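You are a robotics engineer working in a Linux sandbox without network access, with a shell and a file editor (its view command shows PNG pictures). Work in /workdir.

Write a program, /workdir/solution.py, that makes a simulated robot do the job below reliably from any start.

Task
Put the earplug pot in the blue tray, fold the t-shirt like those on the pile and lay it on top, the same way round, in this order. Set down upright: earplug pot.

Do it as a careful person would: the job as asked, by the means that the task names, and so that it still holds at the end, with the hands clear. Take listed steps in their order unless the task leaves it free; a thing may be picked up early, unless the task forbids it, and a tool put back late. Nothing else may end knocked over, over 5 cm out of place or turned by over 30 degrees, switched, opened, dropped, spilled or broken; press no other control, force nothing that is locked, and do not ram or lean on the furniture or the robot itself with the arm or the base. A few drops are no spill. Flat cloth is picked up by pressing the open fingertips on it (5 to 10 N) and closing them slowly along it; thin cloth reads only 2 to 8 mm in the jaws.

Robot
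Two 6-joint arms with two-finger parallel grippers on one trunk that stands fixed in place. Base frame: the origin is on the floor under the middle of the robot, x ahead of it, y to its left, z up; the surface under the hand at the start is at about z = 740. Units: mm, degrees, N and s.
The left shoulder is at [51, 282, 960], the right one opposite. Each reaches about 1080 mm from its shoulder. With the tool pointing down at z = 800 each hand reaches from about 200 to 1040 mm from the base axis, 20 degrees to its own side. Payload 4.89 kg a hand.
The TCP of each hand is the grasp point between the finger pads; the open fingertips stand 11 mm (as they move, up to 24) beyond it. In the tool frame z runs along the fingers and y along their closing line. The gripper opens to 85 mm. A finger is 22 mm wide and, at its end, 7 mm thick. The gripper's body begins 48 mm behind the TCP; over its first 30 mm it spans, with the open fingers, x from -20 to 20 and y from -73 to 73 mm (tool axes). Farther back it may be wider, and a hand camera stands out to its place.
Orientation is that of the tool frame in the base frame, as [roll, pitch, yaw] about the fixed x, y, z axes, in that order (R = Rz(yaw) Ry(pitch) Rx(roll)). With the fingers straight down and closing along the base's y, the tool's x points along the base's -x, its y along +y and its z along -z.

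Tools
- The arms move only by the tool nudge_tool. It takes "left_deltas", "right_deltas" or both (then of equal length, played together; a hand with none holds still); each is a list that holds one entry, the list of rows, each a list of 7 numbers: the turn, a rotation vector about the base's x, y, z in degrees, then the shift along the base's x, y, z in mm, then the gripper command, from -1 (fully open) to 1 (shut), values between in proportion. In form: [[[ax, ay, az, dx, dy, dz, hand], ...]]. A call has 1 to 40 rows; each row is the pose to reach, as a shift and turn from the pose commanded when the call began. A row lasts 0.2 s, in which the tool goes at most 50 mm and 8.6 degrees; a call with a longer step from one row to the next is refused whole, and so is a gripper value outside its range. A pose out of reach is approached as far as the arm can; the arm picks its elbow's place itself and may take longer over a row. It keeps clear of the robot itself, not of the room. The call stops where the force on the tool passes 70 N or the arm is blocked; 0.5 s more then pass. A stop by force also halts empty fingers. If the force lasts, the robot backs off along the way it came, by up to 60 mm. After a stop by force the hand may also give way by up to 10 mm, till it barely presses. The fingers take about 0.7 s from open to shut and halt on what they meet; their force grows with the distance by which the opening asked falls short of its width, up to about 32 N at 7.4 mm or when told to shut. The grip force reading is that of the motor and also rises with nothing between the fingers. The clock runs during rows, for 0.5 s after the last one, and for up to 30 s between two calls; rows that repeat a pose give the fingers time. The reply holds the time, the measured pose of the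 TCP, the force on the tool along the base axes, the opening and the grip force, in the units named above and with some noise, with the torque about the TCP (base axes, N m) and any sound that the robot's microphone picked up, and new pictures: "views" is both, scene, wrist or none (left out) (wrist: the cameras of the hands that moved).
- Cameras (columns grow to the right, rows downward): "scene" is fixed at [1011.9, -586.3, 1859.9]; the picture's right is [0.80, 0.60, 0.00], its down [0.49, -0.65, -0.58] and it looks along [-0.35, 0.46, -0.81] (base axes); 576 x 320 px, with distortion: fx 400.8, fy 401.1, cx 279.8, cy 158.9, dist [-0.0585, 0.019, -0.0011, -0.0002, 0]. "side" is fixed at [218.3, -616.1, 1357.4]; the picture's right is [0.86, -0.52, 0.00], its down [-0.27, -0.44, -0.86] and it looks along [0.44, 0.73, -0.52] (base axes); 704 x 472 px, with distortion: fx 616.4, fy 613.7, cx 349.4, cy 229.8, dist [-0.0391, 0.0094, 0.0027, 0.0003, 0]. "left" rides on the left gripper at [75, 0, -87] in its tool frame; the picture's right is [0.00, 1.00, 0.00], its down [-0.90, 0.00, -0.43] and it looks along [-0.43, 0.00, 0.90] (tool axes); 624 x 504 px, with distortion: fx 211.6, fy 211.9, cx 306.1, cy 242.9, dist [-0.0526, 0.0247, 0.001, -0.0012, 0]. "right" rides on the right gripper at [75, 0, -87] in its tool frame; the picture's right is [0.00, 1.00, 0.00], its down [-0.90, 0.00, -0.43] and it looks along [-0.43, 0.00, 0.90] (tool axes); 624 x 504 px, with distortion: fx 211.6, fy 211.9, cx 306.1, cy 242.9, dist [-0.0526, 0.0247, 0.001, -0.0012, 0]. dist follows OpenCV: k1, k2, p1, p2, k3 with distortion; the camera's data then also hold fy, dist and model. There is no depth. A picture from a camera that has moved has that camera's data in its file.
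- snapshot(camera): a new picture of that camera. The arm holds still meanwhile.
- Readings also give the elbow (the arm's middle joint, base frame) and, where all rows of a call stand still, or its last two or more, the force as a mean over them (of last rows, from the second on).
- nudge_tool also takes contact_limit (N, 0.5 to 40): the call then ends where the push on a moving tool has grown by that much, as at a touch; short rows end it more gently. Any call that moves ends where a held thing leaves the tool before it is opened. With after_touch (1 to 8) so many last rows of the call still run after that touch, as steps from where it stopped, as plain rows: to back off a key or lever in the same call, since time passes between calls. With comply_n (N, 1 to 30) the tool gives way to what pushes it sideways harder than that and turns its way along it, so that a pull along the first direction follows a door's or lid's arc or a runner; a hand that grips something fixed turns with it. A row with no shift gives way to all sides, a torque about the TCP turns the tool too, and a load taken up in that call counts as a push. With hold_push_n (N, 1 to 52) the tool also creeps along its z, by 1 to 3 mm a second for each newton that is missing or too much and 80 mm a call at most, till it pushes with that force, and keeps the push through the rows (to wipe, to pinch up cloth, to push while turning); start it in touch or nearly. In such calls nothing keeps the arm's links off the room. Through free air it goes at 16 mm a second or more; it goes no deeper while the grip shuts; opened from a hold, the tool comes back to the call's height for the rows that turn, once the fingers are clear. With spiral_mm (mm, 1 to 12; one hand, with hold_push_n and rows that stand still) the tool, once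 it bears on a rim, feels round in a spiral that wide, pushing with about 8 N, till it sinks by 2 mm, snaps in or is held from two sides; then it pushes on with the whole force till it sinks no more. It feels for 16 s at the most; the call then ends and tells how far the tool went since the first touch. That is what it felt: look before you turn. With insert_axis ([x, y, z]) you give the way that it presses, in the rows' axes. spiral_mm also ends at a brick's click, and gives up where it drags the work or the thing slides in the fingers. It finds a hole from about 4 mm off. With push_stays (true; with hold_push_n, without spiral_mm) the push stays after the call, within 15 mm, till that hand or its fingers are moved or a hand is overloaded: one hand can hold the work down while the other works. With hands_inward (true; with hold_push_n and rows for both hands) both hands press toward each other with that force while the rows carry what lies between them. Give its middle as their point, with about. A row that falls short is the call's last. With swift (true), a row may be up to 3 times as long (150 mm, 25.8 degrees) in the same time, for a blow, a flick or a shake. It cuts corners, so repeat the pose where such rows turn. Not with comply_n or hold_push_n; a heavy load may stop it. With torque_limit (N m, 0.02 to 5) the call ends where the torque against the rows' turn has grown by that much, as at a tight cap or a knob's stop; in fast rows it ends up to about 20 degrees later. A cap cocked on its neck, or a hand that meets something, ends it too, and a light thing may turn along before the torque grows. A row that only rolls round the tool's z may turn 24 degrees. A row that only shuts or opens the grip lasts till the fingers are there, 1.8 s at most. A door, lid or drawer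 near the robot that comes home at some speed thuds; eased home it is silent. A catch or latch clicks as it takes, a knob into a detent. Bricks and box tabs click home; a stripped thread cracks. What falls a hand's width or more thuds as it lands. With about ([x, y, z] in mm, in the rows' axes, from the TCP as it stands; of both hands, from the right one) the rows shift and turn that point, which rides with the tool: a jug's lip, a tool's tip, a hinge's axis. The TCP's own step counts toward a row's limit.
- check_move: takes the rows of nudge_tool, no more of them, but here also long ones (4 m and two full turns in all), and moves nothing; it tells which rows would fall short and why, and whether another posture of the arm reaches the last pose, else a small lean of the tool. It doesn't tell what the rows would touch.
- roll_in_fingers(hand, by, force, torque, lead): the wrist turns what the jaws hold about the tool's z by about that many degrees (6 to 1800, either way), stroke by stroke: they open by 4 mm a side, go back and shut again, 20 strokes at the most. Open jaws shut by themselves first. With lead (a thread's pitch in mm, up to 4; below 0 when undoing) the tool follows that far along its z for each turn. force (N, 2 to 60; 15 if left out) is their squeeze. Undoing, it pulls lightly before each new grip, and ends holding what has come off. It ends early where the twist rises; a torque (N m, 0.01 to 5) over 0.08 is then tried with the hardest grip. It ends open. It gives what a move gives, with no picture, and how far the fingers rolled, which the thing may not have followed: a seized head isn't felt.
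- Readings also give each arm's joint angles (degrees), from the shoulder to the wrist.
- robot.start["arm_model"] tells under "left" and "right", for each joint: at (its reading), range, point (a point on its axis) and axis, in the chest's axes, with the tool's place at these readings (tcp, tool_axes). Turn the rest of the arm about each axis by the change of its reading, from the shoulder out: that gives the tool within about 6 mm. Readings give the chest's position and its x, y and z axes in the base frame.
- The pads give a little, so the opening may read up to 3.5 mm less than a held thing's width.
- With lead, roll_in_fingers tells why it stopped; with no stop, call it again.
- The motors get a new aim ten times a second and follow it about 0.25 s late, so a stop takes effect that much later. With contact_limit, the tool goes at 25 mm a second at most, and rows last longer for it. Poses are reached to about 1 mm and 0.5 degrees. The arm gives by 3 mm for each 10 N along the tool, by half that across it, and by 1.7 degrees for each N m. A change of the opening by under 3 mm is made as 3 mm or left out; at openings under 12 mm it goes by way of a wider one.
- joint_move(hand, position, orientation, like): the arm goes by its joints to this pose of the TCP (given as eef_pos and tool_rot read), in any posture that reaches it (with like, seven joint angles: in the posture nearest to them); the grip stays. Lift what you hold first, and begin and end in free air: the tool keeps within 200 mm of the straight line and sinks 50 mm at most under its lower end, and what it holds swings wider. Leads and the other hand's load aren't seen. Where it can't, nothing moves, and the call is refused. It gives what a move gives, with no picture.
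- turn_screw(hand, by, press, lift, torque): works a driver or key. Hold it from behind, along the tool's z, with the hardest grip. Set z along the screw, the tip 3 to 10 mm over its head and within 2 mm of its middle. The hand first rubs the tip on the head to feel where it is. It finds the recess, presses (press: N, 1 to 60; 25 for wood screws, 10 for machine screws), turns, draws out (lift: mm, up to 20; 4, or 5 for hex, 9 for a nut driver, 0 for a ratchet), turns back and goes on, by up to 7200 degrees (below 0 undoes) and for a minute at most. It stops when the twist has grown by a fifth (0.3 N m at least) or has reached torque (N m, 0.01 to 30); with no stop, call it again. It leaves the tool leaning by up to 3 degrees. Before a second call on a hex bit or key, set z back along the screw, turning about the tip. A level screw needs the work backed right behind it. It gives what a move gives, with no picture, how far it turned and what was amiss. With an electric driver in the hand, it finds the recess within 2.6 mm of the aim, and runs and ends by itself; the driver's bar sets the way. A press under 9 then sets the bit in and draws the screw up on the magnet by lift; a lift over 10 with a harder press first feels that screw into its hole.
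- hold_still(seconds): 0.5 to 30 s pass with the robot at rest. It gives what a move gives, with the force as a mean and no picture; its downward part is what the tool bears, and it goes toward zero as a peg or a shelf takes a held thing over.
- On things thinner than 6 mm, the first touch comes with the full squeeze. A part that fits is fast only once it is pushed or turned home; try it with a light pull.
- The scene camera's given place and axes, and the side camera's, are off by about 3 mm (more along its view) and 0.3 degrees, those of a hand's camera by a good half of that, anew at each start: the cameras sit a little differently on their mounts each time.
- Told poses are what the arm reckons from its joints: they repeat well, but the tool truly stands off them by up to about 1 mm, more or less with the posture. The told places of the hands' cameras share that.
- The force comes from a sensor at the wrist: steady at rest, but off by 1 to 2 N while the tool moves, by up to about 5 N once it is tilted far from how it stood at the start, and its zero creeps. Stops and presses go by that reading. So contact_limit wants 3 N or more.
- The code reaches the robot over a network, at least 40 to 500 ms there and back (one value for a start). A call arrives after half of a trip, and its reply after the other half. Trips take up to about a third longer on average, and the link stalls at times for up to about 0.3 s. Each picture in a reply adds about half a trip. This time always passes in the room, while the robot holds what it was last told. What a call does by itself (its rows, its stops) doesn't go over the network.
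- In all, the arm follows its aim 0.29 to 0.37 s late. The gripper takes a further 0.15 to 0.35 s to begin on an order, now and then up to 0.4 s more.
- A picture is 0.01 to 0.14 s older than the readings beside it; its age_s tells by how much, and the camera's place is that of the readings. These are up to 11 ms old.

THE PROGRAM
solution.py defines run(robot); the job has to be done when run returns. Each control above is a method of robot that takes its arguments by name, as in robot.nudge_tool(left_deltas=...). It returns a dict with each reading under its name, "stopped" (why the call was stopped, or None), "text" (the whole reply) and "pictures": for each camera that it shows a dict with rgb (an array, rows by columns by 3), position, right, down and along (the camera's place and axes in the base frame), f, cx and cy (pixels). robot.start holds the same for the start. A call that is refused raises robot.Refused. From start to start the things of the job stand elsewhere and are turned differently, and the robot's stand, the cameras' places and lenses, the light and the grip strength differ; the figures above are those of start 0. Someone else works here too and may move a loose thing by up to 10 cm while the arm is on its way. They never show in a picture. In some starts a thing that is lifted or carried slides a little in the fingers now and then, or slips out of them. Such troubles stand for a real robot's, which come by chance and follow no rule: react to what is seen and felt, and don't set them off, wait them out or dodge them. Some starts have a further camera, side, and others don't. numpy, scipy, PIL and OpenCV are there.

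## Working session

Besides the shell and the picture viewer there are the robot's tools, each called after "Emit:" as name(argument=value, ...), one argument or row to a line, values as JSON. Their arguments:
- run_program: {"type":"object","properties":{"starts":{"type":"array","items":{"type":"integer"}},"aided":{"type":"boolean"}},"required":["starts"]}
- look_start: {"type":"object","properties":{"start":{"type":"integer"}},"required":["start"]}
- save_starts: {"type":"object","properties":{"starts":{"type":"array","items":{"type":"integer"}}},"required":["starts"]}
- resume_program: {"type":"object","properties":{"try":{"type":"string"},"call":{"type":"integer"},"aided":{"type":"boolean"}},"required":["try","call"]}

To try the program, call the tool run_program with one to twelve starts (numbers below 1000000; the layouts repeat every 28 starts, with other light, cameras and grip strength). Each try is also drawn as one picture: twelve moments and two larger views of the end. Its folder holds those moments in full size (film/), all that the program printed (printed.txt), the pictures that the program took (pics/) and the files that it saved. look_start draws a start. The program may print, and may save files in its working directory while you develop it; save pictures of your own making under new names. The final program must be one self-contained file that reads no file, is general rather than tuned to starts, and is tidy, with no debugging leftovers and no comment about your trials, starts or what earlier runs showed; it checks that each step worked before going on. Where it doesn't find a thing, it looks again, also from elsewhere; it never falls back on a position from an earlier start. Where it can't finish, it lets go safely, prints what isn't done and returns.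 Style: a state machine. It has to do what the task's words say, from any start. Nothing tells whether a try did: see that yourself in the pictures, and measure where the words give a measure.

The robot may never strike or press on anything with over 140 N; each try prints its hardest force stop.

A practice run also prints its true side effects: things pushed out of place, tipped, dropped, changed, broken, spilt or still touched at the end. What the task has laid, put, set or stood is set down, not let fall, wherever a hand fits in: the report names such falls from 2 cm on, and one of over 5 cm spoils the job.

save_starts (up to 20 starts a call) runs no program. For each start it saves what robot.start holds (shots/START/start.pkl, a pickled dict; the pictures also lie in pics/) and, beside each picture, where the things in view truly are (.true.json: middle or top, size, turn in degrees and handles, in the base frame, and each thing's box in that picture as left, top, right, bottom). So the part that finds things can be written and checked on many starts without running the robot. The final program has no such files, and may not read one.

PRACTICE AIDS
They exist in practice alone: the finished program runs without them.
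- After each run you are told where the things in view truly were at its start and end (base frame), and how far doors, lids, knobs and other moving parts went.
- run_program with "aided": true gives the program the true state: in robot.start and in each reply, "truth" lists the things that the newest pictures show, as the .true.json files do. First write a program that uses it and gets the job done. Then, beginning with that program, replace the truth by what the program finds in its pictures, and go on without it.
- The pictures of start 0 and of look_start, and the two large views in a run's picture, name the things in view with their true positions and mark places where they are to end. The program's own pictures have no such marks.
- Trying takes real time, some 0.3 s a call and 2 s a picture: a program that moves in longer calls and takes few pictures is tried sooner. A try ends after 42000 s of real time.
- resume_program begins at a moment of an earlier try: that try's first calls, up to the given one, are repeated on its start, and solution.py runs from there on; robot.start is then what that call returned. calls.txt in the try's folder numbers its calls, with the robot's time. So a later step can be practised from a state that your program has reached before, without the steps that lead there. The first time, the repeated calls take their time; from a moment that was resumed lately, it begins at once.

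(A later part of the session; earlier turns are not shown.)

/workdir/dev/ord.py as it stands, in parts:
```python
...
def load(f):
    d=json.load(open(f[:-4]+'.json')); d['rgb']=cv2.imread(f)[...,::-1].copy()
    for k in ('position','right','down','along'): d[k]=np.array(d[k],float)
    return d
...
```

View /workdir/dev/o3.png

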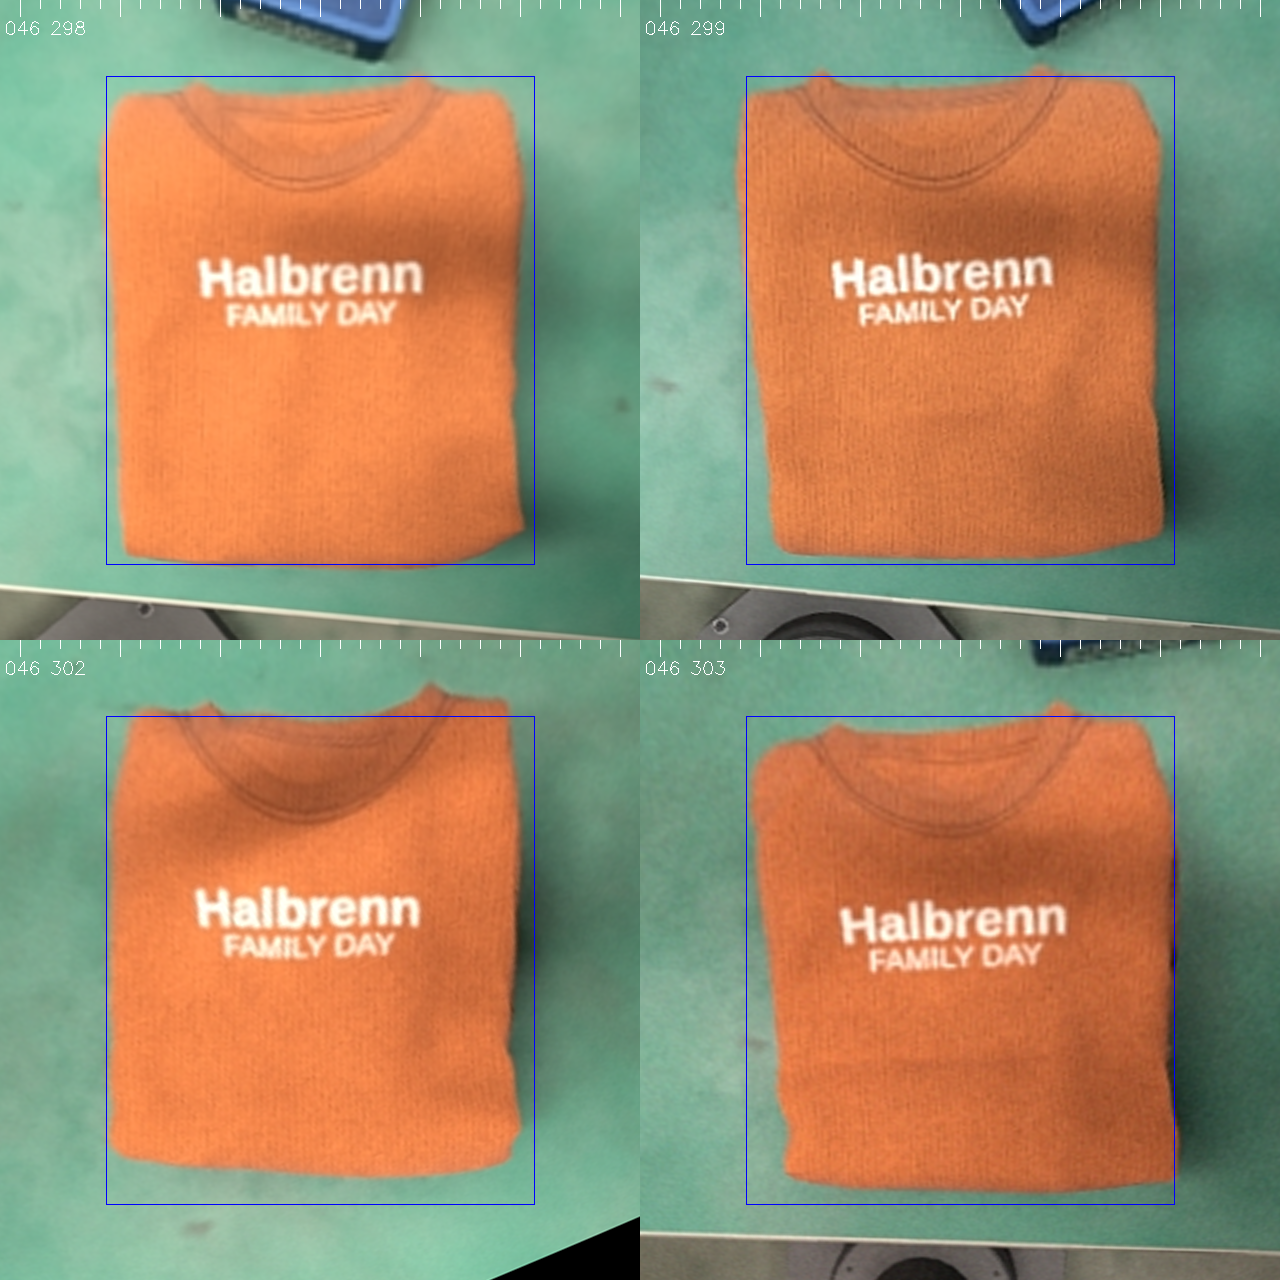

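```bash
cd /workdir/dev; ls /workdir/runs/046_start297/pics/*.png | head -24; cat ord.py; python - <<'EOF'
import glob,json
for f in glob.glob('/workdir/shots/17/pics/*scene*.true.json')+glob.glob('/workdir/shots/17/*scene*.true.json'):
    print(f); print(open(f).read()[:1500])
EOF
ls /workdir/shots | head -40
```

```text
/workdir/runs/046_start297/pics/000_left.png
/workdir/runs/046_start297/pics/000_right.png
/workdir/runs/046_start297/pics/000_scene.png
/workdir/runs/046_start297/pics/000_side.png
/workdir/runs/046_start297/pics/001_right.png
/workdir/runs/046_start297/pics/002_left.png
/workdir/runs/046_start297/pics/002_right.png
/workdir/runs/046_start297/pics/002_scene.png
/workdir/runs/046_start297/pics/003_left.png
/workdir/runs/046_start297/pics/003_right.png
/workdir/runs/046_start297/pics/003_scene.png
/workdir/runs/046_start297/pics/004_left.png
/workdir/runs/046_start297/pics/004_right.png
/workdir/runs/046_start297/pics/004_scene.png
/workdir/runs/046_start297/pics/005_left.png
/workdir/runs/046_start297/pics/005_right.png
/workdir/runs/046_start297/pics/005_scene.png
/workdir/runs/046_start297/pics/006_right.png
/workdir/runs/046_start297/pics/010_right.png
/workdir/runs/046_start297/pics/010_scene.png
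/workdir/runs/046_start297/pics/013_right.png
/workdir/runs/046_start297/pics/013_scene.png
/workdir/runs/046_start297/pics/014_left.png
/workdir/runs/046_start297/pics/014_right.png
# ord.py RUN : per try, what the program's own pictures show of the pot before the shirt is first touched, and a montage of the scene then
import sys,glob,os,json,types,numpy as np,cv2
m=types.ModuleType('m'); exec(open('/workdir/solution.py').read(),m.__dict__)
def load(f):
    d=json.load(open(f[:-4]+'.json')); d['rgb']=cv2.imread(f)[...,::-1].copy()
    for k in ('position','right','down','along'): d[k]=np.array(d[k],float)
    return d
ims=[]
for d in sorted(glob.glob(f'/workdir/runs/{sys.argv[1]}_start*')):
    lefts=sorted(glob.glob(d+'/pics/*_left.png'))
    high=[f for f in lefts if abs(json.load(open(f[:-4]+'.json'))['position'][2]-1259)<8]
    first=high[1]   # survey is the first look from that height, view_shirt the second
    n=int(os.path.basename(first)[:3]); out=[]
    for f in sorted(glob.glob(d+'/pics/*_right.png')):
        k=int(os.path.basename(f)[:3])
        if 2<k<n:
            p=load(f); pot=m.find_pot([p]); out.append(f"{k}:"+('-' if pot is None else f"{pot.xy[0]:.0f},{pot.xy[1]:.0f}/{pot.tilt:.0f}")); last=p
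    print(os.path.basename(d),n,*out)
    im=cv2.resize(last['rgb'],(312,252),interpolation=cv2.INTER_AREA); cv2.putText(im,os.path.basename(d),(4,14),0,.5,(255,255,0),1); ims.append(im)
while len(ims)%4: ims.append(np.zeros_like(ims[0]))
cv2.imwrite('o.png',np.vstack([np.hstack(ims[i:i+4]) for i in range(0,len(ims),4)])[...,::-1])
/workdir/shots/17/pics/000_scene.true.json
{"time_s": 0.0, "things": [{"name": "earplug pot", "centre": [818.0, -22.0, 766.0], "size": [34.0, 34.0, 52.0], "yaw": -26.0, "tilt": 0, "foot_top_z": [740.0, 792.0], "box": [194, 167, 210, 189]}, {"name": "tray", "top": [888.0, -140.0, 744.0], "size": [92.0, 92.0], "yaw": -54.0}, {"name": "small t-shirt", "centre": [698.0, 315.0, 742.0], "corners": [[834.0, 45.0, 742.0], [816.0, 594.0, 743.0], [433.0, 489.0, 742.0], [445.0, 124.0, 742.0]], "top_z": 748.0, "own_corners": [[445.0, 124.0, 742.0], [433.0, 489.0, 742.0], [816.0, 594.0, 743.0], [834.0, 45.0, 742.0]], "lies_open": 1.0, "neck": [922.0, 323.0, 742.0], "box": [191, 177, 455, 328]}, {"name": "folded t-shirt", "centre": [564.0, -107.0, 792.0], "size": [215.0, 244.0, 21.0], "yaw": -91.0, "tilt": 0, "foot_top_z": [781.0, 802.0], "box": [233, 79, 333, 156]}, {"name": "folded t-shirt", "centre": [569.0, -102.0, 771.0], "size": [215.0, 244.0, 21.0], "yaw": -90.0, "tilt": 0, "foot_top_z": [759.0, 783.0], "box": [234, 112, 333, 163]}, {"name": "folded t-shirt", "centre": [563.0, -110.0, 750.0], "size": [215.0, 244.0, 21.0], "yaw": -93.0, "tilt": 0, "foot_top_z": [738.0, 762.0], "box": [248, 135, 332, 164]}, {"name": "blue tray", "centre": [888.0, -140.0, 757.0], "size": [108.0, 108.0, 35.0], "yaw": -54.0, "tilt": 0, "foot_top_z": [740.0, 775.0], "box": [132, 128, 192, 180]}]}
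0
1
10
11
12
122
13
14
15
16
17
18
19
2
20
21
22
23
24
25
26
27
28
29
3
30
31
32
33
34
35
36
37
38
39
4
40
41
42
43
```

```bash
cd /workdir/dev; python - <<'EOF'
import cv2,numpy as np
d='/workdir/runs/046_start297/pics/'
ims=[]
for n in ('002','003','004','005','006','010'):
    im=cv2.resize(cv2.imread(d+n+'_right.png'),(416,336),interpolation=cv2.INTER_AREA); cv2.putText(im,n,(4,16),0,.6,(0,255,255),1); ims.append(im)
top=np.vstack([np.hstack(ims[:3]),np.hstack(ims[3:])])
sc=[]
for n in ('000','002','003'):
    im=cv2.resize(cv2.imread(d+n+'_scene.png'),(416,231),interpolation=cv2.INTER_AREA); cv2.putText(im,n,(4,16),0,.6,(0,255,255),1); sc.append(im)
cv2.imwrite('o4.png',np.vstack([top,np.hstack(sc)]))
EOF
python - <<'EOF'
import json
for k in range(296,308):
    try:
        t=json.load(open(f'/workdir/shots/{k%28}/pics/000_scene.true.json'))
        print(k,[x['centre'] for x in t['things'] if x['name']=='earplug pot'])
    except Exception as e: print(k,e)
EOF
python -m py_compile /workdir/solution.py && echo ok; wc /workdir/solution.py; grep -n -i -E "open\(|pickle|truth|imwrite|np\.save|start ?[0-9]|trial|debug" /workdir/solution.py
```

```text
296 [[861.0, -18.0, 766.0]]
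297 [[818.0, -22.0, 766.0]]
298 [[797.0, -28.0, 766.0]]
299 [[695.0, 26.0, 766.0]]
300 [[694.0, -4.0, 766.0]]
301 [[746.0, -154.0, 766.0]]
302 [[867.0, -132.0, 766.0]]
303 [[717.0, -14.0, 766.0]]
304 [[828.0, -6.0, 766.0]]
305 [[920.0, 91.0, 766.0]]
306 [[795.0, -191.0, 766.0]]
307 [[683.0, -61.0, 766.0]]
ok
 1280  7888 63727 /workdir/solution.py
```

View /workdir/dev/o4.png

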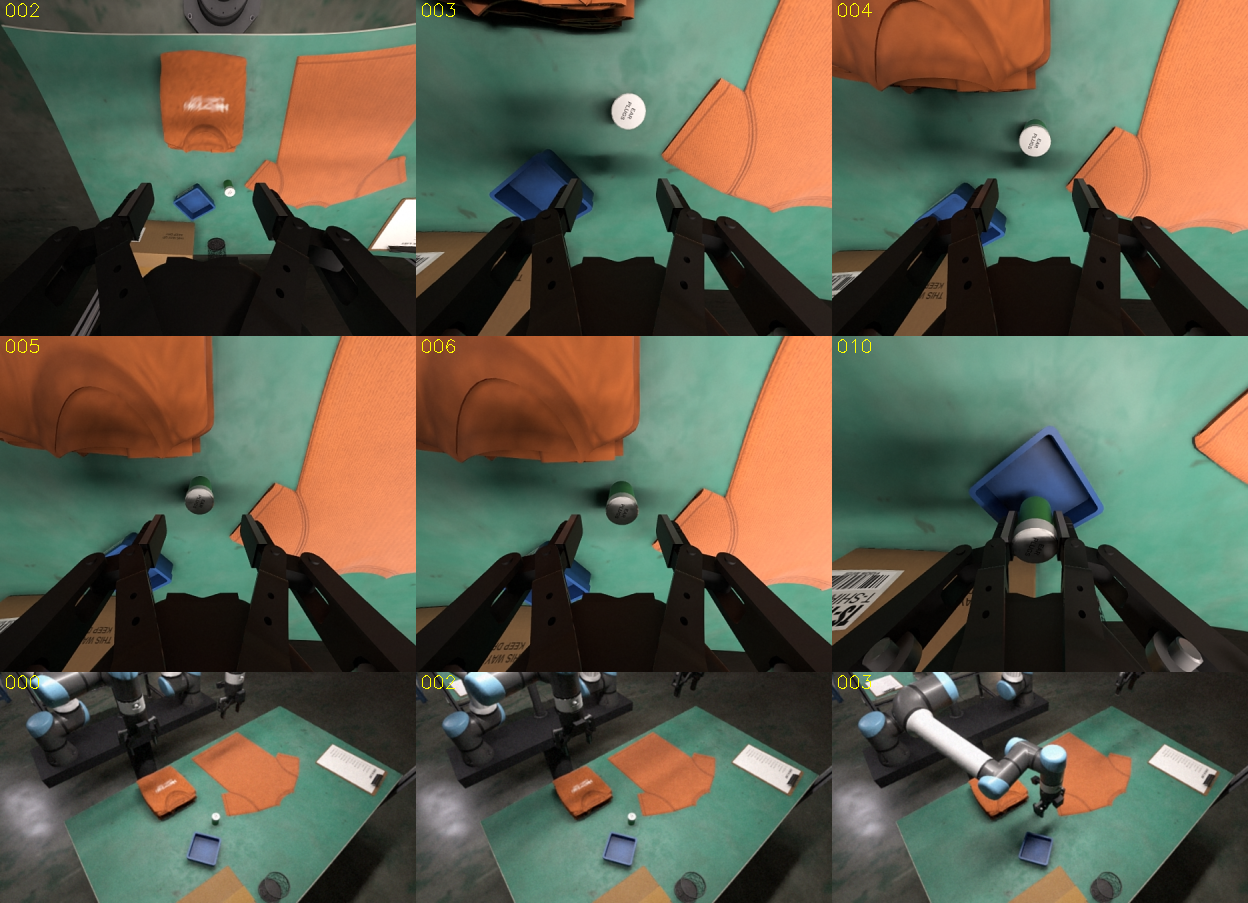

